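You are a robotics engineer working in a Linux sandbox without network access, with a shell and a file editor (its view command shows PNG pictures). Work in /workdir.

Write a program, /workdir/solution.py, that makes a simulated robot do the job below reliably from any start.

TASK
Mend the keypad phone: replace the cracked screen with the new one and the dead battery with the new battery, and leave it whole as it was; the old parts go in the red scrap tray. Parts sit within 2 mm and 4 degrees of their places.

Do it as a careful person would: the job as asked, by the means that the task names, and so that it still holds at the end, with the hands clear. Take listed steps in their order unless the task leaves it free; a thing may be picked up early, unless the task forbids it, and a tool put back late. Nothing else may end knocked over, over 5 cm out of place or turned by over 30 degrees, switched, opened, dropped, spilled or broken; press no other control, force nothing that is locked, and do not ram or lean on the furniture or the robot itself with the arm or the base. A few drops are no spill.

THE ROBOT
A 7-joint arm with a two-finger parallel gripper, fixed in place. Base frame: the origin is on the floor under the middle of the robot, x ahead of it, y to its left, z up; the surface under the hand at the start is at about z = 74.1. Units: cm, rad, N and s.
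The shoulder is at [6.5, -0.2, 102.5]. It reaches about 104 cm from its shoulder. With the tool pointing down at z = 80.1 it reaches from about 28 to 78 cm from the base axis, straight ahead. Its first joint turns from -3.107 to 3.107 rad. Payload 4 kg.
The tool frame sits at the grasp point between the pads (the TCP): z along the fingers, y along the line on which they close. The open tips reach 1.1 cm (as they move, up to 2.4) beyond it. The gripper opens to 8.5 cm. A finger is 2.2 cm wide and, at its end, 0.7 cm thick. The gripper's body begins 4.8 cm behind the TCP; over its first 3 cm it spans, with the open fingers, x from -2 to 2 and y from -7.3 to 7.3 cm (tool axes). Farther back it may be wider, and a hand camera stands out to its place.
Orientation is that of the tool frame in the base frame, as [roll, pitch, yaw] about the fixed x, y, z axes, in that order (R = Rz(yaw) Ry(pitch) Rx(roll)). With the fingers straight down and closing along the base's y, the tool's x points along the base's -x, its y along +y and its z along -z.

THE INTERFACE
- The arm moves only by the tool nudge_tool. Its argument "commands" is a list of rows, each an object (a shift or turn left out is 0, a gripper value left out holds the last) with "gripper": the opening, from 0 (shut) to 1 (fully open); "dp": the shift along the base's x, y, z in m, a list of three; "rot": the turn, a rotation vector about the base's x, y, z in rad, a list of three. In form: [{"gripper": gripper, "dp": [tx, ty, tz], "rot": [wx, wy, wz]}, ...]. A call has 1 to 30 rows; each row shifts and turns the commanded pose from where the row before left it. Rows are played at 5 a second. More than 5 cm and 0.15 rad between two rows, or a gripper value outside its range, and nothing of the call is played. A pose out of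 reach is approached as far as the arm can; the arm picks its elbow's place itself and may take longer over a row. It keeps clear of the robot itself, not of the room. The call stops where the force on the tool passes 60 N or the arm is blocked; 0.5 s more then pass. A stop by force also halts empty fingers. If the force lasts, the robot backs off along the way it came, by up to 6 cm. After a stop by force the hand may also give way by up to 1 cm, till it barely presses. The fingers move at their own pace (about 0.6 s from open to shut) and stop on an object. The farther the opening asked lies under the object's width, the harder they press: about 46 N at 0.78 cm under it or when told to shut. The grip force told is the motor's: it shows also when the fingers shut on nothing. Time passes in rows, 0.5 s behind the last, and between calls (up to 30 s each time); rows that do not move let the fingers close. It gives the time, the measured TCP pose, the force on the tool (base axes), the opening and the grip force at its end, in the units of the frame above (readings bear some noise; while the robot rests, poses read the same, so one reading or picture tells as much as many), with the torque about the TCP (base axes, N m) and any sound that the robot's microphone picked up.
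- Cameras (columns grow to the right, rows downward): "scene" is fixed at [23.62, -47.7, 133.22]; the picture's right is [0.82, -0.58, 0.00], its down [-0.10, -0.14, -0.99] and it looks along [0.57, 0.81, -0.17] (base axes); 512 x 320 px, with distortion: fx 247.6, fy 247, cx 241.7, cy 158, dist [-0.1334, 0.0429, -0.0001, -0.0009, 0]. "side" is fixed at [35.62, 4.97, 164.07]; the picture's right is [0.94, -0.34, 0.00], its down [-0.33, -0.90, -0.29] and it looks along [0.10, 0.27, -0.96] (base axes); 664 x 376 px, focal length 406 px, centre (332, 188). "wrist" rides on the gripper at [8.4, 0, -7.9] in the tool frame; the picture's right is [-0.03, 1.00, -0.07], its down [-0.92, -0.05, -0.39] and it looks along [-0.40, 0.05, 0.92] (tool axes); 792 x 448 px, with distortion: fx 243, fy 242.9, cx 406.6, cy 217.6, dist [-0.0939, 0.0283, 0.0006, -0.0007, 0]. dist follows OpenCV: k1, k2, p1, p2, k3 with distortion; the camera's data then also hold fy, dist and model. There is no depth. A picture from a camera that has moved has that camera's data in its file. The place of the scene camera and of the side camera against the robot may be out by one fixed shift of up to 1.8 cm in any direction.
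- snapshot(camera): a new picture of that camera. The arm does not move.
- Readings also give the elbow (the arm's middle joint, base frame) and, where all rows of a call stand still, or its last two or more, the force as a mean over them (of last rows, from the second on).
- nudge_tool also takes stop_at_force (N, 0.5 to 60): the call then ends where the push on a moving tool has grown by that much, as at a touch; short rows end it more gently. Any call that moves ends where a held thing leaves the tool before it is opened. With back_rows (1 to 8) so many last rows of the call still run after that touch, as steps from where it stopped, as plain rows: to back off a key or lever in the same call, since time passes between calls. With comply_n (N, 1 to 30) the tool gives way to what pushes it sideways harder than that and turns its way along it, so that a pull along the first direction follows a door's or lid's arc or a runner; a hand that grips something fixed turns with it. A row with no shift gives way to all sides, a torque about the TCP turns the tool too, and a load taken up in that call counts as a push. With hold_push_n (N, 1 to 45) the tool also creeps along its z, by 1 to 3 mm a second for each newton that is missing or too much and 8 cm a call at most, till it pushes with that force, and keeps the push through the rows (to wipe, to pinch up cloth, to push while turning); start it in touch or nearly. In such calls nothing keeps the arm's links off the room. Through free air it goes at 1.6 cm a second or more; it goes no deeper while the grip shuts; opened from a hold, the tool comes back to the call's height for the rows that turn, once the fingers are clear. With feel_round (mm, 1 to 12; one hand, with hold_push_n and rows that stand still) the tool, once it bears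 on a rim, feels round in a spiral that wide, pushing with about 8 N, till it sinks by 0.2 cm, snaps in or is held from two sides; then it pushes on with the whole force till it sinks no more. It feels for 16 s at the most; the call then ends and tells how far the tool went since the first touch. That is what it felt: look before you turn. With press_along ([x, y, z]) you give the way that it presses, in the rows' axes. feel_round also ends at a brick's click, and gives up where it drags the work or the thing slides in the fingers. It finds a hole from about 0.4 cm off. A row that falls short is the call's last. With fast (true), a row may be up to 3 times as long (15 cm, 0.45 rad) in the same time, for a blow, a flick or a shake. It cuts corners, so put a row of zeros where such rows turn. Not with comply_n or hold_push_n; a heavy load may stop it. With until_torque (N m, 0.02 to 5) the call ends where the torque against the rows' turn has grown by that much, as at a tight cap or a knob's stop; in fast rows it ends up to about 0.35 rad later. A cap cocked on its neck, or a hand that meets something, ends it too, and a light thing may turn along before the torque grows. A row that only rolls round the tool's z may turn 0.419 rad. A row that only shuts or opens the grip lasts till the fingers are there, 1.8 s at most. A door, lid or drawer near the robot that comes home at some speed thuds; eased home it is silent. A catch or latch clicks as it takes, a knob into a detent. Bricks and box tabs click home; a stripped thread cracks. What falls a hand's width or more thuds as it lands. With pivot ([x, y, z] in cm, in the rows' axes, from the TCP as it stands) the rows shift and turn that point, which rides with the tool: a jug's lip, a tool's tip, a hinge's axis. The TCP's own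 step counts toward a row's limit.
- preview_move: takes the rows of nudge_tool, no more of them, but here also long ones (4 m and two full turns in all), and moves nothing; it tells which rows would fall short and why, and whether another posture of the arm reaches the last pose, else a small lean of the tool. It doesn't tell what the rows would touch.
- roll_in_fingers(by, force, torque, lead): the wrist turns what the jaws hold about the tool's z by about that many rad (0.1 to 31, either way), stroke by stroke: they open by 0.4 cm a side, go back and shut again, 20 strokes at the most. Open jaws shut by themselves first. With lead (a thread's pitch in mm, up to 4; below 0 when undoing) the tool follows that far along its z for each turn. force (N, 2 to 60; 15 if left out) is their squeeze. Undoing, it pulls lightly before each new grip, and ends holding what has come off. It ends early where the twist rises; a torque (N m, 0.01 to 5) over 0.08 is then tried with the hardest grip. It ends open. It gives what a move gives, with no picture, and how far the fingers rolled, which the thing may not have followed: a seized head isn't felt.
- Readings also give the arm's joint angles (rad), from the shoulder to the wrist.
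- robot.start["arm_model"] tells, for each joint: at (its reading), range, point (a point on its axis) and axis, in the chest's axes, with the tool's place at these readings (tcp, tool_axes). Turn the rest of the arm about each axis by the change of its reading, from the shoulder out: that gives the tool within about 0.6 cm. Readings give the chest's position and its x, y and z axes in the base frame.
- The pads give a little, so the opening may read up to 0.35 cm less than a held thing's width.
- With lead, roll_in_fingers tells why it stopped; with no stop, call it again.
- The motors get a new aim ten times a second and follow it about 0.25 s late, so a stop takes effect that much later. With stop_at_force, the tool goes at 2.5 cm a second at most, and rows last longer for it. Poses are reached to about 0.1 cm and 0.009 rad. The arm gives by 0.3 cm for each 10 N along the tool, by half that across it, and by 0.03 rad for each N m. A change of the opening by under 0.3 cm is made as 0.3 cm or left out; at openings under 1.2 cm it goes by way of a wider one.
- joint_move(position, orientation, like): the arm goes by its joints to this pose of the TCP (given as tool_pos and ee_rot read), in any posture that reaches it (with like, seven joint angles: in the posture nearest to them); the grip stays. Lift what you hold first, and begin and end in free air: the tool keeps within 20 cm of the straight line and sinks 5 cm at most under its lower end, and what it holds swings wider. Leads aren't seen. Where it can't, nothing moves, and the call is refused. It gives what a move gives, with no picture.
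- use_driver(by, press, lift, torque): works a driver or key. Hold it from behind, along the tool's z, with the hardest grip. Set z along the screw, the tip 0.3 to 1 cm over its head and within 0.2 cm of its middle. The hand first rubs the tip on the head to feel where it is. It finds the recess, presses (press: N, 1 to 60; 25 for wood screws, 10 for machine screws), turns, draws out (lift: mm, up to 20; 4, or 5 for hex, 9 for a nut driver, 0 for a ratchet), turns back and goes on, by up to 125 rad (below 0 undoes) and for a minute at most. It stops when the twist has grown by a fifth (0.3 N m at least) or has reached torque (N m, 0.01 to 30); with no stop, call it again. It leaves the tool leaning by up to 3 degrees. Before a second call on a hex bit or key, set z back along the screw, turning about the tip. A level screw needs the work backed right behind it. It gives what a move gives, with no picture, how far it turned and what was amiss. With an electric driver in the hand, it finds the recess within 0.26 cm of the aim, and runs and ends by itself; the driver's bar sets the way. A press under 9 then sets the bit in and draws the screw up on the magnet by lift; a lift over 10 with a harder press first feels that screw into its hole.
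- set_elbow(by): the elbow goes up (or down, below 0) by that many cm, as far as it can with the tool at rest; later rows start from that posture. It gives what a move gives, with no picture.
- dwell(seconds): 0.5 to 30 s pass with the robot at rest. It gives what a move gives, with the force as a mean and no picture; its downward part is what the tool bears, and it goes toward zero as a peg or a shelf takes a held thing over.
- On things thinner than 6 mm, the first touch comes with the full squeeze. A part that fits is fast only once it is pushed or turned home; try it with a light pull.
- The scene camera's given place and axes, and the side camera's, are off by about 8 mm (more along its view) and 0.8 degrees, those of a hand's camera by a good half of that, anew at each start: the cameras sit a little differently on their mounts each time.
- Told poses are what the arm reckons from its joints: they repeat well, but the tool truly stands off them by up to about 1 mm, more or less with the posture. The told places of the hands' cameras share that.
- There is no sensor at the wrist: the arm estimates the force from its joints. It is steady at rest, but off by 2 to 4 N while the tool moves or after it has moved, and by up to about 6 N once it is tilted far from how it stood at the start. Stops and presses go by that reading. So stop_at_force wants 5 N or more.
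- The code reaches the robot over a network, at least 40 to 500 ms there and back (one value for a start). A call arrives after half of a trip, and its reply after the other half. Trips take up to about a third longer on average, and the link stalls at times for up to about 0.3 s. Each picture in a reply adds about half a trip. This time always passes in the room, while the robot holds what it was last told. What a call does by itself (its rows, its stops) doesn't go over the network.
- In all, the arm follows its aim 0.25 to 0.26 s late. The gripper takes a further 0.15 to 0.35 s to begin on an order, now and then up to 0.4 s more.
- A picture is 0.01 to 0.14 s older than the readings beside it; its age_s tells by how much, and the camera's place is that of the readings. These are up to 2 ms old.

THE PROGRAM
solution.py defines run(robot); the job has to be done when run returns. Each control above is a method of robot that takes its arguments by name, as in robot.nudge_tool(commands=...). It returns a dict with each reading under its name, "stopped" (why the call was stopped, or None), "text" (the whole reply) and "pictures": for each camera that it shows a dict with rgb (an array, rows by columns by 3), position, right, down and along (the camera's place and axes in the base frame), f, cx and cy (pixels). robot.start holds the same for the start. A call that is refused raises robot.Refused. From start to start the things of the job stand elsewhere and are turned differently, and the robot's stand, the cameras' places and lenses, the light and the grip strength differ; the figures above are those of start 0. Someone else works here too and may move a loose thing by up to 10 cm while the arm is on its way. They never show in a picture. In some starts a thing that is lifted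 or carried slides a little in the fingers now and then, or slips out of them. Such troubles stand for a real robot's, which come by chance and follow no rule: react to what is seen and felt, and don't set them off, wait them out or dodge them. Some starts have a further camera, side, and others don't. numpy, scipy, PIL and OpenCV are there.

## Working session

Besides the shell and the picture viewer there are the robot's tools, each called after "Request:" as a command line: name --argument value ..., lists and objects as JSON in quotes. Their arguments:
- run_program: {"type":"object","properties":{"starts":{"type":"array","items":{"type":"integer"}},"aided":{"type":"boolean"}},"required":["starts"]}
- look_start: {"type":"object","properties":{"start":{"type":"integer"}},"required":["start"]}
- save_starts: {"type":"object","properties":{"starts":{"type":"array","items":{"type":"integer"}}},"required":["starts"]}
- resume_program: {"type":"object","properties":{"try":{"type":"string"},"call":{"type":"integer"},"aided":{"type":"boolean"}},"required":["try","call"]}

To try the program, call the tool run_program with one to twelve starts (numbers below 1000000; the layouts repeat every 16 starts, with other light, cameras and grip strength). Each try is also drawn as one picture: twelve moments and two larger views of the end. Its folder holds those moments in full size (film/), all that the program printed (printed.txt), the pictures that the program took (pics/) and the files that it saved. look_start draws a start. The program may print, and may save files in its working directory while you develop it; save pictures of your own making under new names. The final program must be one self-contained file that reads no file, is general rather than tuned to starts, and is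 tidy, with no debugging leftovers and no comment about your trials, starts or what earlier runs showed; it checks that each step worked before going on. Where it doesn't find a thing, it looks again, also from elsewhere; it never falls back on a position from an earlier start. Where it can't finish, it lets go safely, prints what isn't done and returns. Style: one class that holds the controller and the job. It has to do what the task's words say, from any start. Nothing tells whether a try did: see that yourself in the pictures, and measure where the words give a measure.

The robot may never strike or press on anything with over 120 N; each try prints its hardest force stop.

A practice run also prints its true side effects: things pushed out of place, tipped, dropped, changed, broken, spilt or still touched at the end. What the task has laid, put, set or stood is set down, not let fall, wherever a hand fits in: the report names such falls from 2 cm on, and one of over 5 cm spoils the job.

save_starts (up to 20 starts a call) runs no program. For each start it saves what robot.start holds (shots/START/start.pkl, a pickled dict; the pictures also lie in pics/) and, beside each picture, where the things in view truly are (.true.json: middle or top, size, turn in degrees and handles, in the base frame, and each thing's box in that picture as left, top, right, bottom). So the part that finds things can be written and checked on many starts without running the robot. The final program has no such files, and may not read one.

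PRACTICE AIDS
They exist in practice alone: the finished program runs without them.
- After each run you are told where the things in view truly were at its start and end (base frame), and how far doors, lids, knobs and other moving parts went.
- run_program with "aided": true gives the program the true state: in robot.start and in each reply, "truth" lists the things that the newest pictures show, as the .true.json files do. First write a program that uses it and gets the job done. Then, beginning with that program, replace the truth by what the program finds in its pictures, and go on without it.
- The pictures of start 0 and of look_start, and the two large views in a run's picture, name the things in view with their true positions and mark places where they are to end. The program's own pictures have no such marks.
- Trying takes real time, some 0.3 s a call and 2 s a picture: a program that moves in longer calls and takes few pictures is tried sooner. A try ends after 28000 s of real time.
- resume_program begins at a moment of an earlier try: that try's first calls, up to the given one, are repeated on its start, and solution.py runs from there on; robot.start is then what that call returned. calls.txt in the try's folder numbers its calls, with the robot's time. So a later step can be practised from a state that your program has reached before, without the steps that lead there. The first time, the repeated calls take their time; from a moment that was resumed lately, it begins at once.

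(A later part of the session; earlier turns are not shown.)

View /workdir/tmp/a.png

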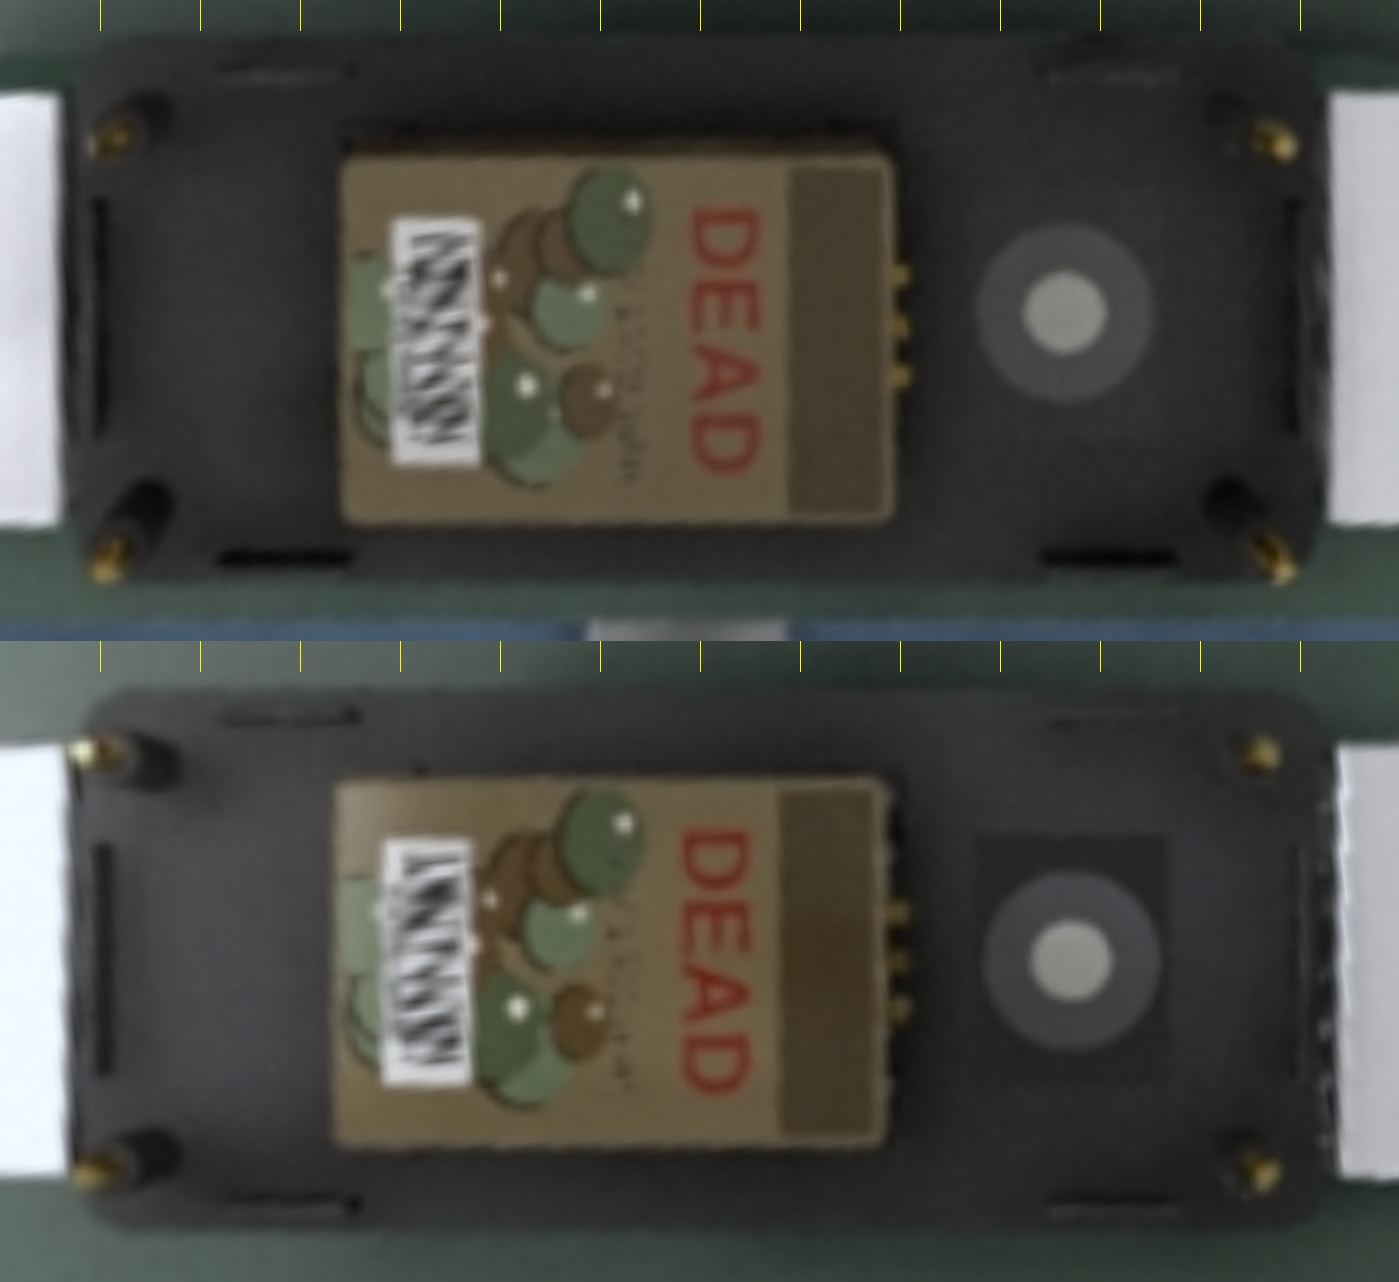

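```bash
cd /workdir/dev && wc -l main.py && sed -n 1,330p main.py
```

```text
996 main.py
"""Mends the keypad phone: a new screen and a new battery go in, the old ones go to the scrap tray.

Lengths are in cm, angles in rad, and poses are 4x4 matrices. A part's frame lies in the middle
of its underside, with x toward the phone's screen end and z up. Sizes are nominal: the program
measures the factor by which this phone differs from them.
"""
from itertools import product
from types import SimpleNamespace

import cv2
import numpy as np
from numpy.linalg import inv, norm
from scipy import ndimage
from scipy.spatial.transform import Rotation

UP = np.array([0.0, 0.0, 1.0])
OPEN = 8.5
UPPER_ARM, FOREARM, HAND = 42.1, 31.4, 30.95
ROUGH_TABLE_Z = 74.1

NAVY, WHITE, BLACK, GREY = (45, 60, 115), (215, 215, 215), (45, 45, 48), (140, 140, 145)
GREEN, RED, AMBER, ORANGE = (50, 160, 80), (210, 60, 65), (210, 145, 55), (205, 90, 40)
PCB, TAN, BROWN, SILVER, SHADE = (40, 95, 70), (150, 125, 85), (105, 85, 55), (180, 180, 180), (60, 75, 100)
GROUNDS = MAT, TRAY, HOLDER = (100, 150, 180), (170, 50, 45), (50, 70, 65)

# How things look from above, as rectangles painted in turn: x, y, length, width, height, colour.
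# A window has no colour; a blotch without sharp edges has no height.
KEYS = [(0.835 * row, 1.24 * column, 0.7, 1.1, 0.87, WHITE) for row in range(-2, 3) for column in (-1, 0, 1)]
KEYS += [(1.66, 1.23, 0.37, 0.78, 0.87, GREEN), (1.66, -1.23, 0.37, 0.78, 0.87, RED)]
KEYPAD = [(0, 0, 4.68, 4.18, 0.45, GREY)] + KEYS
COVER = [(0, 0, 12.7, 5.57, 1.73, NAVY), (-2.7, 0, 4.28, 3.78, 1.73, None),
         (2.43, 0, 3.73, 3.54, 1.73, None), (5.29, 0, 0.23, 1.4, 1.73, GREY)]
PHONE = [patch[:5] + (patch[5] or BLACK,) for patch in COVER]
PHONE += [(x - 2.7, y, length, width, z + 1, colour) for x, y, length, width, z, colour in KEYS]
SCREEN = [(0, 0, 4.58, 3.98, 0.45, WHITE), (0.23, 0, 3.83, 3.69, 0.45, BLACK), (-1.9, 0, 0.485, 3.7, 0.45, AMBER)]
NEW_BATTERY = [(0, 0, 5.37, 3.58, 0.8, WHITE), (2.13, 0, 0.88, 3.32, 0.8, GREEN),
               (1.08, 0, 0.75, 2.5, None, GREY), (-1.72, 0.04, 0.65, 2.0, 0.8, GREY)]
DEAD_BATTERY = [(0, 0, 5.37, 3.58, 0.8, TAN), (2.13, 0, 0.88, 3.32, 0.8, BROWN), (-1.75, 0, 0.88, 2.4, 0.8, WHITE)]
EARPIECE = [(0, 0, 0.9, 1.8, 0.4, BLACK), (0, 0, 0.45, 1.3, 0.4, GREY)]
MICROPHONE = [(0, 0, 0.6, 1.2, 0.48, ORANGE), (0, 0, 0.22, 0.22, 0.48, BLACK)]
BRACKETS = [(x + end * ((length - along) / 2 + 0.185), side * ((width - across) / 2 + 0.185), along, across, 0.3, WHITE)
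            for x, length, width, arm in ((2.26, 4.58, 3.98, 0.62), (5.33, 0.9, 1.8, 0.42), (-2.7, 4.68, 4.18, 0.62))
            for end, side, (along, across) in product((-1, 1), (-1, 1), ((arm, 0.15), (0.15, arm)))]
BOARD = [(0, 0, 11.95, 4.78, 0.16, PCB), (2.19, 0, 2.21, 2.82, 0.16, SILVER), *BRACKETS, (-2.7, 0, 4.68, 4.18, None, SILVER)]

# Per part: its look, its seat in the phone, where the fingertips take it (x, z), and the height
# in the phone at which it can pass in and out sideways.
PARTS = {
    "cover": (COVER, (0, 0, 0.12), (0, 0.25), 2.9),
    "cracked screen": (SCREEN, (2.26, 0, 1.0), (0, 0.06), 1.65),
    "new screen": (SCREEN, (2.26, 0, 1.0), (0, 0.06), 1.65),
    "board": (BOARD, (0, 0, 0.84), (2.2, -0.7), 2.1),
    "dead battery": (DEAD_BATTERY, (-0.78, 0, 0), (0, 0.12), 1.2),
    "new battery": (NEW_BATTERY, (-0.78, 0, 0), (0, 0.12), 1.2),
    "keypad": (KEYPAD, (-2.7, 0, 1.0), (0, 0.1), 1.7),
    "earpiece": (EARPIECE, (5.33, 0, 1.0), (0, 0.1), 1.7),
    "microphone": (MICROPHONE, (-5.52, 0, 1.0), (0, 0.1), 2.1),
}
RIDERS = ("keypad", "microphone", "earpiece")
BOARD_ON_COVER = (5.75, 0, 1.73)
TURNS = (0, np.pi / 2, -np.pi / 2, np.pi)
LEANS = (0, 0.1, 0.2, 0.3, 0.4, 0.5, -0.1, -0.2, -0.35)
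SHIFTS = (0, 0.4, -0.4, 0.8, -0.8, 1, -1, 1.5, -1.5)


class PhoneMender:
    """The controller and the job."""

    def __init__(self, robot):
        self.robot = robot
        self.sounds = ""
        self.read(robot.start)
        self.aim = self.tool.copy()
        self.shoulder = np.add(robot.start["chest position"], (6, 0, 0))
        self.gains = np.ones(3, np.float32)
        self.camera_fix = np.eye(4)
        self.mount = inv(self.tool) @ self.make_view(robot.start["pictures"]["wrist"]).pose
        self.scale = 1.0
        self.mat_z = ROUGH_TABLE_Z
        self.mat_tint = self.phone = self.tray = self.map = self.held = self.width = None
        self.close_views = []
        self.parts = {}

    # ------------------------------------------------------------------ the job

    def mend(self):
        parts = self.parts
        steps = [
            ("find the phone", self.find_phone),
            ("take the cover off", self.park_cover),
            ("scrap the cracked screen", lambda: self.scrap(parts["cracked screen"])),
            ("lift the board out", self.park_board),
            ("scrap the dead battery", lambda: self.scrap(parts["dead battery"])),
            ("fit the new battery", lambda: self.install(parts["new battery"])),
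            ("refit the board", self.refit_board),
            ("fit the new screen", lambda: self.install(parts["new screen"])),
            ("close the cover", self.close_cover),
            ("check the scrap tray", lambda: [self.scrap(parts[name]) for name in ("cracked screen", "dead battery")]),
        ]
        try:
            while steps:
                steps[0][1]()
                steps.pop(0)
            print("The phone is mended and the old parts are in the scrap tray.")
        except (RuntimeError, self.robot.Refused) as trouble:
            print(f"Stopped: {trouble}. Not done: {', '.join(name for name, _ in steps)}.")
        self.withdraw()

    def park_cover(self):
        cover, spot = self.parts["cover"], self.free_spot(-7, 12.5, 4)
        self.transfer(cover, lambda: spot, lambda pose: self.misfit(cover, pose, spot).max())

    def park_board(self):
        """Lays the board, with the small parts that ride on it, on the cover.

        It is too thin to be pinched off the mat, so one end is left overhanging for the fingers.
        """
        board, cover = self.parts["board"], self.parts["cover"]
        spot = self.locate(cover) @ self.pose(np.multiply(BOARD_ON_COVER, self.scale))
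        self.transfer(board, lambda: spot, lambda pose: self.misfit(board, pose, spot).max())

    def scrap(self, part):
        self.transfer(part, self.tray_spot, lambda pose: 0 if self.in_tray(pose) else np.inf)

    def install(self, part, tolerance=(0.16, 0.16, 0.12)):
        self.transfer(part, lambda: part.seat, lambda pose: (self.misfit(part, pose, part.seat) / tolerance).max())

    def refit_board(self):
        """Puts the board back, and sees to it that the small parts still sit on it."""
        board = self.parts["board"]
        self.install(board)
        play = self.raised(board.pose, board.seat[2, 3] - board.pose[2, 3]) @ inv(board.seat)
        for name in (*RIDERS, "new screen"):
            self.parts[name].seat = play @ self.parts[name].seat
        for name in RIDERS:
            self.install(self.parts[name], 0.125)

    def close_cover(self):
        cover = self.parts["cover"]
        self.sounds = ""
        for _ in range(3):
            self.install(cover, 0.25)
            if "snap" in self.sounds or self.press_cover():
                return
            self.locate(cover)
            self.bring(cover, cover.seat)
        raise RuntimeError("the cover doesn't snap shut")

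    def press_cover(self):
        """Presses the cover home with the fingertips, harder and harder until it snaps."""
        self.touch_cover()
        while "snap" not in self.sounds and self.force[2] < 48 and self.lag() < 5:
            if not self.move(self.raised(self.aim, -0.2)):
                break
        self.move(self.tool, step=0.5)
        self.move(self.raised(self.tool, 2), step=0.5)
        return "snap" in self.sounds

    def transfer(self, part, find_goal, error):
        """Brings a part to its goal from wherever it is seen, until the error of its pose is about 1 or less."""
        for attempt in range(7):
            if error(self.locate(part)) < 1 + 0.1 * attempt:
                return
            self.bring(part, find_goal())
        if error(self.locate(part)) > 1.7:
            raise RuntimeError(f"the {part.name} doesn't get to its place")

    def withdraw(self):
        if self.held is not None:
            self.touch_down(7)
            self.release()
        self.travel(self.viewpoint(self.tool[:3, 3], 18), OPEN)

    # ------------------------------------------------------------------ handling a part

    def bring(self, part, goal):
        """One try at moving a part. One that can't go there in a good grasp is first laid on the mat."""
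        shift, turn = self.difference(part.pose, goal)
        if part.size[0] < 2 and norm(shift) < 0.7 and norm(turn) > 0.13:
            return self.drag(part, goal)
        grasps = self.plan_grasps(part)
        if not grasps:
            return self.drag(part, self.open_place(part))
        grasp = next((grasp for grasp in grasps if self.serves(part, grasp, goal)), None)
        if grasp is None:
            room = part.size[0] / 2 + 1.5
            spot = self.free_spot(-room, room, room)[:3, 3]
            for turn, grasp in product((0, 0.5, -0.5, 1, -1, 1.5, -1.5), grasps):
                goal = self.pose(spot, UP * (self.heading(self.phone) + turn))
                if self.serves(part, grasp, goal):
                    break
            else:
                return self.drag(part, self.open_place(part))
        if not (self.pick(part, grasp) and self.carry(part, goal)):
            return self.let_go(part)
        if goal is part.seat:
            self.insert(part)
        else:
            self.set_down(part, goal)
        part.pose = self.tool @ self.held
        self.release()

    def plan_grasps(self, part):
        """The good grasps of the part as it lies, best first; each has the tool's pose in the part's frame."""
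        middle, depth = np.multiply(part.grip, self.scale)
        grasps = []
        for option in product(TURNS, LEANS, SHIFTS):
            turn, lean, shift = option
            frame = self.pose((middle * abs(np.cos(turn)), 0, 0), UP * turn)
            length, width, _ = extent = abs(frame[:3, :3]) @ part.size
            if width > OPEN - 0.8 or abs(shift) > max(1, length / 2 - 0.3):
                continue
            tips = (shift + np.clip(2 * lean, -0.4, 0.4), 0, depth + 1.1 * abs(np.sin(lean)))
            tool = part.pose @ frame @ self.hand(tips, 0, lean) @ self.pose(-UP * self.tip_length(width))
            lift = max(0, self.mat_z - 0.08 - self.apply(tool, self.fingers(width))[..., 2].min())
            tool = self.raised(tool, lift)
            side = self.apply(inv(tool) @ part.pose @ frame, (self.grid(0.5, 0.5, 0.05)[..., [0, 2, 1]] + UP / 2) * extent)
            bite = ((abs(side[..., 0]) < 1.05) & (side[..., 2] < self.tip_length(width))).mean()
            if bite > 0 and self.reachable(tool) and not self.collides(part, tool, width):
                cost = (6 * abs(lean) + 2 * abs(shift) + 2 * (turn != 0) - 4 * np.log(bite) + 3 * self.overhang(tool)
                        + 60 * np.sqrt(self.obstructed(self.apply(tool, self.fingers(width)[0])).mean())
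                        + sum(15 / (1 + norm(np.subtract(option, missed))) ** 2 for missed in part.missed))
                grasps.append(SimpleNamespace(pose=inv(part.pose) @ tool, width=width, option=option, cost=cost))
        grasps.sort(key=lambda grasp: grasp.cost)
        return [grasp for grasp in grasps if grasp.cost < min(60, grasps[0].cost + 12)]

    def serves(self, part, grasp, goal):
        """Whether the part can be left at the goal in this grasp; its seat takes it only by its sides."""
        here, there = part.pose @ grasp.pose, goal @ grasp.pose
        turn = self.heading(inv(self.phone) @ there) - self.heading(inv(self.phone) @ here)
        return (not (goal is part.seat and grasp.option[0]) and abs(turn) < 2.9
                and self.reachable(there) and not self.collides(part, there, grasp.width))

    def fingers(self, width):
        """Points that the fingers sweep as they close on that width, in layers from their ends up."""
        layers = []
        for height, thickness in ((0, 0.7), (1.5, 1.0), (3, 1.4), (4.5, 2.4), (6, 3.6)):
            across = width / 2 + np.linspace(0.25, 0.4 + thickness, 5)
            x, y = np.meshgrid(np.linspace(-1.2, 1.2, 9), np.append(across, -across))
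            layers.append(np.stack([x, y, np.full_like(x, self.tip_length(width) - 0.05 - height)], -1))
        return np.array(layers)

    def collides(self, part, tool, width):
        """Whether the fingers would meet the holder, the phone from its side, or a neighbour of the part."""
        beside = tool[2, 3] < self.phone[2, 3] + 1.2
        blocks = [(self.phone, (8.5, 2.9 * self.scale, 1.9 if beside else -0.3))]
        for name in {"cover": (), "microphone": ("cover", "keypad")}.get(part.name, ("cover",)):
            other = self.parts[name]
            blocks.append((other.pose, (*other.size[:2] / 2, other.model.points[:, 2].max() * self.scale)))
        for pose, extent in blocks:
            points = self.apply(inv(pose) @ tool, self.fingers(width))
            if ((abs(points[..., :2]) < extent[:2]).all(-1) & (points[..., 2] < extent[2])).any():
                return True
        return False

    def obstructed(self, points):
        """Which points lie low over something on the mat."""
        ground = points * (1, 1, 0) + UP * self.mat_z
        return ((points[..., 2] < self.mat_z + 0.95) & (self.mapped(self.map.beyond, ground) == 0)
                & ~self.bare_mat(self.close_views, ground))

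    def pick(self, part, grasp):
        """Takes the part, if a last look from just above shows it still there."""
        tool, self.width, self.close_views = part.pose @ grasp.pose, grasp.width, []
        self.travel(tool @ self.pose(-2 * UP), grasp.width + 0.8)
        score, pose = self.fit(part.model, [self.snapshot()], part.pose, (0.5, 0.5, 0, 0, 0, 0.1))
        if score < 0.35 or self.misfit(part, pose, part.pose).max() > 0.35:
            return False
        self.settle(tool @ self.pose(-1.5 * UP))
        if self.move(tool, step=0.3, stop_at_force=14) and self.lag() < 0.25:
            # Closing in steps spares the part a jolt; the riders would buckle or flip in a firm grip.
            self.set_opening(*np.add(grasp.width, (0.2, -0.2) if part.name in RIDERS else (0.4, 0.05, -0.3, -0.8)))
            self.held = inv(self.tool) @ part.pose
            self.held[:3, :3] = inv(grasp.pose)[:3, :3]
            self.held[1, 3] = 0
            if self.holds():
                return True
        part.missed.append(grasp.option)
        return False

    def holds(self):
        return -0.5 < self.gap - self.width < 0.3 and self.squeeze > 1.2

    def drag(self, part, goal):
        """Slides a part that the fingers can't get round to the goal, with their shut ends on its top."""
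        top = self.apply(part.pose, (part.grip[0] * self.scale, 0, part.size[2]))
        top -= max(0, 1.1 - part.size[0] / 2) * self.phone[:3, 0]
        tools = [self.hand(top + 0.8 * UP, self.heading(self.phone), lean) @ self.pose(-UP * self.tip_length(0))
                 for lean in (0, 0.1, 0.2, 0.4, 0.6)]
        tool, self.close_views = next(filter(self.reachable, tools), tools[-1]), []
        self.travel(tool, 0)
        self.settle(tool)
        if self.touch_down(1.8):
            # The arm gives a little, so the hand goes farther than the part has to.
            more = 1 + 0.3 / self.misfit(part, part.pose, goal).max()
            shift, turn = self.difference(part.pose, goal)
            way = self.pose(part.pose[:3, 3] + more * shift * (1, 1, 0), more * turn * UP) @ self.pose(-part.pose[:3, 3])
            if self.move(way @ self.aim, step=0.1, stop_at_force=20):
                part.pose = goal
        self.move(self.raised(self.tool, 2))

    def open_place(self, part):
        """The part's pose a little farther out on the bare mat."""
        self.survey()
        outline = self.grid(*part.size[:2] / 2, 0.25)
        poses = [self.pose((4 * np.cos(angle), 4 * np.sin(angle), 0)) @ part.pose for angle in np.arange(0, 6.3, 0.2)]
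        return max(poses, key=lambda pose: self.mapped(self.map.room, self.apply(pose, outline)).mean())

    def carry(self, part, goal):
        """Carries the held part low to above the goal; it enters and leaves its seat sideways."""
        start, low, lane = part.pose, self.mat_z + 4.5, self.phone[2, 3] + part.lane * self.scale
        from_seat, to_seat = self.misfit(part, start, part.seat).max() < 0.6, goal is part.seat
        stops = [(start, lane if from_seat else low), (goal, lane if to_seat else low)]
        if from_seat != to_seat:
            side = np.sign((inv(part.seat) @ (start if to_seat else goal))[1, 3])
            stops.insert(1, (part.seat @ self.pose((0, 7 * side, 0)), lane))
        free_way = [stop[:3, 3] for stop, _ in stops[int(from_seat):len(stops) - int(to_seat)]]
        if free_way and self.over_holder(np.linspace(free_way[0], free_way[-1]), 1.5).any():
            stops = [(stop, max(lane, self.phone[2, 3] + 2.6 * self.scale)) for stop in (start, goal)]
        for stop, height in stops:
            above = self.raised(stop, max(height - stop[2, 3], 0.6))
            if not (self.move(above @ inv(self.held), step=0.4 if stop is start else 2.0) and self.holds()):
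                return False
        return True

    def measure_held(self, part):
        """Looks whether the part has slid in the fingers, and if so, how it lies now."""
        view, expected = self.snapshot(), self.tool @ self.held
        score, pose = self.fit(part.model, [view], expected, (0.3, 0.03, 0, 0, 0.02, 0), (0.2, 0.12, 0.12))
        if score > 0.55 and self.misfit(part, pose, expected)[0] < 0.2 and self.misfit(part, pose, expected)[2] < 0.35:
```

```bash
cd /workdir/dev && sed -n 330,700p main.py
```

```text
        if score > 0.55 and self.misfit(part, pose, expected)[0] < 0.2 and self.misfit(part, pose, expected)[2] < 0.35:
            return
        seeds = [expected @ self.pose((along, 0, up), (0, pitch, 0))
                 for along, up, pitch in product((0, -0.6, 0.6), (0, -0.4), (0, -0.2, 0.2))]
        best, pose = max((self.fit(part.model, [view], seed, (0.3, 0.03, 0.02, 0, 0.05, 0)) for seed in seeds),
                         key=lambda fit: fit[0] - 0.1 * self.misfit(part, fit[1], expected).max())
        if best > max(0.6, score - 0.02):
            self.held = inv(self.tool) @ pose

    def insert(self, part):
        """Lowers the part into its seat; where it stays high, it feels for a lower place round about."""
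        self.measure_held(part)
        tries = []
        for x, y in ((0, 0), (0.14, 0), (-0.14, 0), (0, 0.12), (0, -0.12), (0.28, 0), (-0.28, 0)):
            tool = part.seat @ self.pose((x, y, 0)) @ inv(self.held)
            height = self.probe(tool)
            if height < 0.15 or not self.holds():
                return
            tries.append((height + 0.3 * np.hypot(x, y), tool))
            self.move(self.raised(tool, 0.6), step=0.3)
        self.probe(min(tries, key=lambda entry: entry[0])[1])

    def probe(self, tool):
        """Comes down lightly onto the pose; gives the height over it at which the hand is held up."""
        self.settle(self.raised(tool, 0.6))
        self.move(self.raised(tool, -0.17), step=0.12)
        return self.tool[2, 3] - tool[2, 3]

    def set_down(self, part, spot):
        if part.name == "board":
            self.measure_held(part)
            self.settle(self.raised(spot @ inv(self.held), 0.3))
            self.move(self.raised(spot @ inv(self.held), -0.08), step=0.1)
        else:
            self.move(self.raised(spot @ inv(self.held), 0.7), step=1.0, stop_at_force=14)
            self.touch_down(2)

    def let_go(self, part):
        """Ends a failed try: what is still in the fingers is set down where it is."""
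        if self.held is not None:
            if self.gap > self.width - 0.5:
                self.touch_down(7)
            part.pose = self.tool @ self.held
            self.release()
        self.move(self.raised(self.tool, 2), step=1.0)

    def release(self):
        self.move(self.raised(self.aim, max(0, self.lag() - 0.05)), step=0.2)
        self.set_opening(self.gap + 0.8)
        self.held = None
        self.move(self.raised(self.aim, 2), step=0.7)

    # ------------------------------------------------------------------ finding things

    def find_phone(self):
        """Finds the phone and calibrates the wrist camera, the heights and the sizes on it."""
        mat = self.find_mat()
        self.face(self.azimuth(mat))
        model = self.make_model(PHONE)
        for swing in (0, 0.3, -0.3, 0.6, -0.6):
            view = self.look(self.shoulder + self.apply(self.pose(turn=UP * swing), mat - self.shoulder), 28, 0.4)
            if any(self.calibrate(model, view, pose) for pose in self.search(model, [view], [self.mat_z + 3.4], 1.05)):
                return self.list_parts()
        raise RuntimeError("the phone is not to be seen")

    def list_parts(self):
        for name, (look, place, grip, lane) in PARTS.items():
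            model, seat = self.make_model(look), self.phone @ self.pose(np.multiply(place, self.scale))
            self.parts[name] = SimpleNamespace(name=name, model=model, size=model.size * self.scale, seat=seat, grip=grip,
                                               lane=lane, missed=[], pose=None if name.startswith("new") else seat)

    def find_mat(self):
        """The middle of the blue work mat, from the pictures at the start."""
        points = self.grid(100, 100, 1.0) + (*self.shoulder[:2], self.mat_z)
        radius = norm((points - self.shoulder)[..., :2], axis=-1)
        votes = np.zeros(radius.shape)
        for picture in self.robot.start["pictures"].values():
            view = self.make_view(picture)
            brightness = view.rgb.min(-1)
            white = np.median(self.tint(view.rgb[brightness >= np.percentile(brightness, 85)]), axis=0)
            blueness = (self.tint(self.colours(view, points)) - white).min(-1)
            votes = np.maximum(votes, np.clip(blueness - 0.1, 0, 0.08) * self.in_picture(view, points))
        votes = ndimage.gaussian_filter(votes * (radius > 30) * (radius < 95), 18)
        return points.reshape(-1, 3)[np.where((radius > 45) & (radius < 70), votes, -1).argmax()]

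    def calibrate(self, model, overview, pose):
        """Fits the phone's pose, its size and the camera's seat on the hand to views from all round."""
        top, yaw = pose[:3, 3] + UP * 1.73, self.heading(pose)
        views = [overview]
        for x, y, turn, lean in ((0, 0, 1.3, 0.5), (-1, 6, 0, 0.25), (1, 0, 0, 0), (-1, -6, 0, 0.25), (0, 0, -1.3, -0.1)):
            views.append(self.look(top + pose[:3, :3] @ (x, y, 0), 9, lean, yaw + turn))
        matches = []
        for view in views:
            heights = np.linspace(-0.2, 0.2, 9) * (view.pose[2, 3] - top[2])
            seeds = [seed for height in heights for _, seed in
                     self.candidates(model, view, top + UP * height, 4, 1, yaw + np.linspace(-0.14, 0.14, 5))]
            score, seen = max((self.fit(model, [view], seed, reaches=(0.3, 0.2, 0.12)) for seed in seeds),
                              key=lambda fit: fit[0], default=(0, None))
            if score > 0.5:
                matches.append(self.match(model, view, seen, 0.12))
        if len(matches) < 5:
            return False
        spread = np.array((3, 3, 3, 0, 0, 0.3, 1, 1, 1, 0.03, 0.03, 0.03, 0.1))
        pose = self.solve(matches, self.solve(matches, pose, spread, 100), spread, 3)
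        score, self.phone = self.fit(model, views, pose, spread, (0.15, 0.12, 0.12))
        if score < 0.62:
            self.camera_fix, self.scale = np.eye(4), 1.0
            return False
        self.phone[2, 3] = self.touch_cover() - 1.73 * self.scale
        self.move(self.raised(self.tool, 2))
        spread[2] = 0
        self.phone = self.fit(model, views, self.solve(matches, self.phone, spread, 3), spread, (0.15, 0.12))[1]
        self.mat_z = self.phone[2, 3] - 3.2 - 0.22 * self.scale
        self.balance_colours(overview)
        return True

    def touch_cover(self):
        """Sets the fingertips on the cover, beside the screen; gives the height at which they rest."""
        opening = 3.7 * self.scale
        tips = self.apply(self.phone, np.multiply((0.9, 0, 1.73), self.scale))
        tool = self.hand(tips + UP * (self.tip_length(opening) + 0.6), self.heading(self.phone))
        self.travel(tool, opening)
        self.settle(tool)
        if not self.touch_down(2):
            raise RuntimeError("the fingers don't feel the cover")
        return self.tool[2, 3] - self.tip_length(self.gap)

    def balance_colours(self, view):
        """Takes the keys for white, and notes the mat's tint."""
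        keys = self.apply(self.phone, (self.grid(1.4, 1.6, 0.1) + (-3.1, 0, 1.87)) * self.scale)
        white = self.colours(view, keys).mean((0, 1))
        self.gains = white.mean() / white
        around = self.apply(self.phone, self.grid(12, 20, 0.5)) * (1, 1, 0) + UP * self.mat_z
        self.mat_tint = np.median(self.tint(self.colours(view, around) * self.gains)[self.visible(view, around)], axis=0)

    def locate(self, part):
        """Measures where the part lies: near where it was, or else anywhere on the table."""
        if part.pose is not None and self.inspect(part, part.pose):
            return part.pose
        for height in (26, 17):
            for guess in self.search(part.model, self.survey(height), (self.mat_z + 0.4, self.phone[2, 3] + 1), 0.9):
                if self.inspect(part, guess):
                    return part.pose
        raise RuntimeError(f"the {part.name} is not to be found")

    def search(self, model, views, levels, least):
        """The likeliest poses of the model at these heights, best first."""
        found = []
        for view, level in product(views, levels):
            centre = np.append(view.pose[:2, 3], level + model.size[2])
            found += [(likeness + self.judge(model, [view], seed)[0], seed)
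                      for likeness, seed in self.candidates(model, view, centre, 24, 3)]
        places = []
        for score, pose in sorted(found, key=lambda entry: -entry[0]):
            if score > least and all(norm(pose[:2, 3] - other[:2, 3]) > 4 for other in places):
                places.append(pose)
        return places[:3]

    def inspect(self, part, guess):
        """Measures the part from three close views round the guess; tells whether it is there."""
        for _ in range(2):
            views = self.look_closely(guess[:3, 3])
            score, pose = self.recognise(part, views, guess)
            if score < 0.75:
                levels = {round(max(guess[2, 3], self.mat_z)), round(self.mat_z + 0.4)}
                for view, level in product(views, levels):
                    centre = np.append(guess[:2, 3], level + part.model.size[2])
                    for _, seed in self.candidates(part.model, view, centre, 12, 3):
                        other_score, other = self.recognise(part, views, seed)
                        if other_score > score + 0.02:
                            score, pose = other_score, other
            if score < 0.62:
                return False
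            near, guess = norm(pose[:2, 3] - guess[:2, 3]) < 3, pose
            if near:
                break
            self.close_views = []
        hover = self.apply(pose, self.corners(part))[:, 2].min() - self.mat_z
        part.pose = self.raised(pose, -hover) if -0.13 < hover < 0.27 else pose
        return True

    def recognise(self, part, views, seed):
        """Judges a part from the seed, either way round, and doesn't take one screen for the other."""
        score, pose = self.judge(part.model, views, seed)
        if score > 0.5:
            turned = self.judge(part.model, views, pose @ self.pose(turn=UP * np.pi))
            score, pose = max((score, pose), turned, key=lambda fit: fit[0] + 0.02 * fit[1][:3, 0] @ self.phone[:3, 0])
        if part.name.endswith("screen") and self.cracked(views, pose) != part.name.startswith("cracked"):
            score = 0
        return score, pose

    def cracked(self, views, screen):
        """Whether the glass shows fine lines in every view; a glare shows in some only."""
        glass = self.apply(screen, (self.grid(1.4, 1.4, 0.04) + (0.23, 0, 0.45)) * self.scale)
        greys = [self.colours(view, glass).mean(-1) for view in views if self.visible(view, glass).all()]
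        return min(((cv2.GaussianBlur(grey, (0, 0), 2) - cv2.GaussianBlur(grey, (0, 0), 6)).std() for grey in greys),
                   default=0) > 2

    def look_closely(self, point):
        """Three views of the place; the last ones serve as long as the hand has touched nothing."""
        level, span = (self.phone[2, 3], 5) if self.over_holder(point) else (self.mat_z, 6.5)
        centre = np.append(point[:2], level + 1)
        if not self.close_views or norm(centre - self.close_views[0].subject) > 3.2:
            frame = self.pose(centre, UP * self.azimuth(centre))
            self.close_views = [self.look(self.apply(frame, offset), 7, 0.25, self.azimuth(centre))
                                for offset in ((-1.5, span, 0), (-1.5, -span, 0), (1, 0, 0))]
            self.close_views[0].subject = centre
        return self.close_views

    def survey(self, height=26):
        """Looks over the whole mat and maps where it is bare."""
        frame = self.raised(self.phone, self.mat_z - self.phone[2, 3])
        views = [self.look(self.apply(frame, (-1, y, 0)), height, 0.4) for y in (26, 9, -9, -26)]
        points = self.apply(frame, self.grid(40, 55, 0.5))
        bare = ndimage.binary_opening(self.bare_mat(views, points), iterations=2) & ~self.over_holder(points)
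        pieces = ndimage.label(bare)[0]
        bare &= np.isin(pieces, pieces[self.over_holder(points, 5)])
        cover = self.parts["cover"]
        bare &= (abs(self.apply(inv(cover.pose), points))[..., :2] > cover.size[:2] / 2).any(-1)
        spanned = ndimage.distance_transform_edt(ndimage.distance_transform_edt(~bare) < 20) >= 20
        self.map = SimpleNamespace(frame=frame, points=points, room=0.5 * ndimage.distance_transform_edt(bare),
                                   beyond=0.5 * ndimage.distance_transform_edt(~spanned))
        return views

    def mapped(self, layer, points):
        cells = np.round(2 * self.apply(inv(self.map.frame), points)[..., 1::-1] + (np.array(layer.shape) - 1) / 2)
        return layer[tuple(np.moveaxis(np.clip(cells, 0, np.array(layer.shape) - 1).astype(int), -1, 0))]

    def overhang(self, tool):
        """How far the wrist camera stands out over the open mat, where the leaflet may be."""
        camera = (tool @ self.mount)[:3, 3]
        return self.mapped(self.map.beyond, camera + 1.5 * self.phone[:3, 0])

    def free_spot(self, back, front, half_width):
        """A bare place on the mat near the phone, with that much room along and across it."""
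        self.survey()
        outline = self.grid((front - back) / 2, half_width, 1.0).reshape(-1, 3) + ((front + back) / 2, 0, 0)
        places = self.map.points[::2, ::2][self.map.room[::2, ::2] > half_width]
        options = []
        for turn, lean in product(np.linspace(-1.6, 1.6, 17), (0, 0.2, 0.4)):
            yaw = self.heading(self.phone) + turn
            room = self.mapped(self.map.room, places[:, None] + self.apply(self.pose(turn=UP * yaw), outline)).min(1)
            costs = norm(places - self.phone[:3, 3], axis=1) + 6 * abs(turn) + 30 * lean - 12 * np.minimum(room, 2.5)
            options += [(cost, yaw, lean, place) for cost, place in zip(costs[room > 0], places[room > 0])]
        for _, yaw, lean, place in sorted(options, key=lambda option: option[0]):
            spot = self.pose(place, UP * yaw)
            tools = [self.hand(self.apply(spot, (x, 0, 4)), yaw, lean) for x in (0, max(0, front - 4))]
            if all(self.reachable(tool) and self.overhang(tool) < 1 for tool in tools):
                return spot
        raise RuntimeError("there is no free place on the mat")

    def find_tray(self):
        """Measures the scrap tray's rim from straight above it."""
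        for _ in range(4):
            close = self.tray is not None
            views = [self.look(self.tray.pose[:3, 3] - 2 * self.phone[:3, 0], 22, 0.4)] if close else self.survey()
            points = self.raised(self.map.frame, 2.5)
            points = self.apply(points, self.grid(30, 50, 0.2))
            redness = np.max([-self.tint(self.colours(view, points))[..., 0] * self.visible(view, points)
                              for view in views], axis=0)
            red = ndimage.binary_opening(redness > max(0.45, 0.68 * np.sort(redness, axis=None)[-800]))
            labels, count = ndimage.label(red)
            previous, self.tray = self.tray, None
            if count:
                rim = points[labels == 1 + np.bincount(labels.ravel())[1:].argmax()]
                middle, size, angle = cv2.minAreaRect(rim[:, :2].astype(np.float32))
                if min(size) > 5:
                    yaw = np.radians(angle + 90 * (size[1] > size[0]))
                    self.tray = SimpleNamespace(pose=self.pose((*middle, self.mat_z + 0.4), UP * yaw),
                                                size=np.sort(size)[::-1], red=rim)
                    if close and norm(previous.pose[:2, 3] - middle) < 2.5:
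                        return
        raise RuntimeError("the scrap tray is not to be found")

    def tray_spot(self):
        """A place in the emptier half of the tray, square to its walls."""
        self.find_tray()
        tray = self.tray
        halves = [self.apply(tray.pose, (side * 0.2 * tray.size[0], 0, 0)) for side in (-1, 1)]
        place = max(halves, key=lambda half: (norm((tray.red - half)[:, :2], axis=1) < 2.5).sum())
        turn = (self.heading(tray.pose) - self.azimuth(place) + np.pi / 4) % (np.pi / 2) - np.pi / 4
        return self.pose(place, UP * (self.azimuth(place) + turn))

    def in_tray(self, pose):
        if self.over_holder(pose[:3, 3]):
            return False
        self.find_tray()
        return (abs((inv(self.tray.pose) @ pose)[:3, 3]) < np.append(self.tray.size / 2 - 1.5, 1.6)).all()

    def bare_mat(self, views, points):
        """Which points on the table show the mat's colour in one of the views."""
        bare = np.zeros(points.shape[:-1], bool)
        along = self.mat_tint / norm(self.mat_tint)
        for view in views:
            tint = self.tint(self.colours(view, points))
            bare |= ((tint @ along > 0.65 * norm(self.mat_tint)) & (abs(tint @ (along[1], -along[0])) < 0.15)
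                     & self.visible(view, points))
        return bare

    # ------------------------------------------------------------------ fitting a look to pictures

    def make_model(self, look):
        """A look's template, its colour samples and its edges with the colour step across each."""
        colours = np.array([patch[5] or SHADE for patch in look] + [MAT], float)
        known = np.array([None not in patch for patch in look] + [False])
        edges = []
        for (number, (x, y, length, width, z, _)), (nx, ny) in product(enumerate(look), ((1, 0), (-1, 0), (0, 1), (0, -1))):
            side = width if nx else length
            count = 0 if z is None else max(2, round(side / 0.35))
            for along in (np.arange(count) - (count - 1) / 2) * 0.88 * side / max(count, 1):
                edges.append((x + nx * length / 2 + ny * along, y + ny * width / 2 + nx * along, z, nx, ny, 0, number))
        points, normals, owner = np.split(np.array(edges), (3, 6), axis=1)
        deep, inside, outside = (self.paint(look, points + offset * normals) for offset in (-0.2, -0.02, 0.02))
        rim = ~(known[inside] & known[outside])
        keep = (inside == owner[:, 0]) & (outside < inside) & ~(rim & (deep != inside))
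        steps = colours[outside] - colours[inside]
        size = np.array(look[0][2:5])
        canvas = self.paint(look, self.grid(*((size[:2] * 3.4 + 3) // 1 / 6 + 0.01), 1 / 18))
        face = self.grid(*(size[:2] / 2 - 0.1), 0.15).reshape(-1, 3)
        face = face[known[self.paint(look, face)]]
        face[:, 2] = [look[number][4] for number in self.paint(look, face)]
        return SimpleNamespace(
            size=size, points=points[keep], normals=normals[keep], rim=rim[keep],
            steps=(steps / (norm(steps, axis=1, keepdims=True) + 1e-9))[keep], wall=np.where(known[inside], 1, -1)[keep],
            templates=[cv2.GaussianBlur(self.tones(np.where(canvas[..., None] < 0, ground, colours[canvas])), (0, 0), 2.5)[::3, ::3]
                       for ground in GROUNDS],
            face=face, face_tones=self.tones(colours[self.paint(look, face)]))

    @staticmethod
    def paint(look, points):
        """The number of the uppermost rectangle at each point, -1 beside them all."""
        numbers = np.full(points.shape[:-1], -1)
        for number, (x, y, length, width, _, _) in enumerate(look):
            numbers[(abs(points[..., 0] - x) < length / 2) & (abs(points[..., 1] - y) < width / 2)] = number
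        return numbers

    def candidates(self, model, view, centre, radius, count, yaws=np.radians(np.arange(0, 360, 10))):
        """The best matches (likeness, pose) of the template in the level plane round the centre."""
        cell = self.scale / 6
        half = radius + norm(model.size) * self.scale / 2 + 1
        points = centre + self.grid(half, half, cell)
        seen = self.visible(view, points)
        if not seen.any():
            return []
        plan = self.tones(self.colours(view, points, 0.5 * cell * view.focal[0] / norm(view.pose[:3, 3] - centre)))
        plan[~seen] = np.median(plan[seen], axis=0)
        # Grain keeps blank areas from matching.
        plan += np.random.default_rng(0).normal(0, 5, plan.shape)
        found = []
        for yaw in yaws:
            turn = cv2.getRotationMatrix2D((len(plan) // 2,) * 2, np.degrees(yaw), 1)
            turned = cv2.warpAffine(plan, turn, plan.shape[:2], flags=cv2.INTER_NEAREST)
            scores = np.max([cv2.matchTemplate(turned, each, cv2.TM_CCOEFF_NORMED) for each in model.templates], axis=0)
            for row, column in np.argwhere((scores == cv2.dilate(scores, np.ones((13, 13)))) & (scores > 0.3)):
                shift = cell * np.array((column - scores.shape[1] // 2, row - scores.shape[0] // 2, 0))
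                if norm(shift) < radius:
                    found.append((scores[row, column], yaw, shift))
        best = []
        for likeness, yaw, shift in sorted(found, key=lambda entry: -entry[0]):
            pose = self.pose(centre, UP * yaw) @ self.pose(shift - UP * model.size[2] * self.scale)
            if all(norm(pose[:3, 3] - other[:3, 3]) > 1.5 or pose[:3, 0] @ other[:3, 0] < 0.8 for _, other in best):
                best.append((likeness, pose))
            if len(best) == count:
                break
        return best

    def judge(self, model, views, seed):
        """Fits the part from the seed; the score (0 to 1) counts both its edges and its colours."""
        reaches = np.minimum((0.5, 0.4, 0.3, 0.2, 0.12, 0.12), model.size[0] / 4)
        free = self.fit(model, views, seed, reaches=reaches)
        fits = [self.fit(model, views, self.pose(start[:3, 3], UP * self.heading(start)), (1, 1, 0.5, 0, 0, 0.3), reaches)
```

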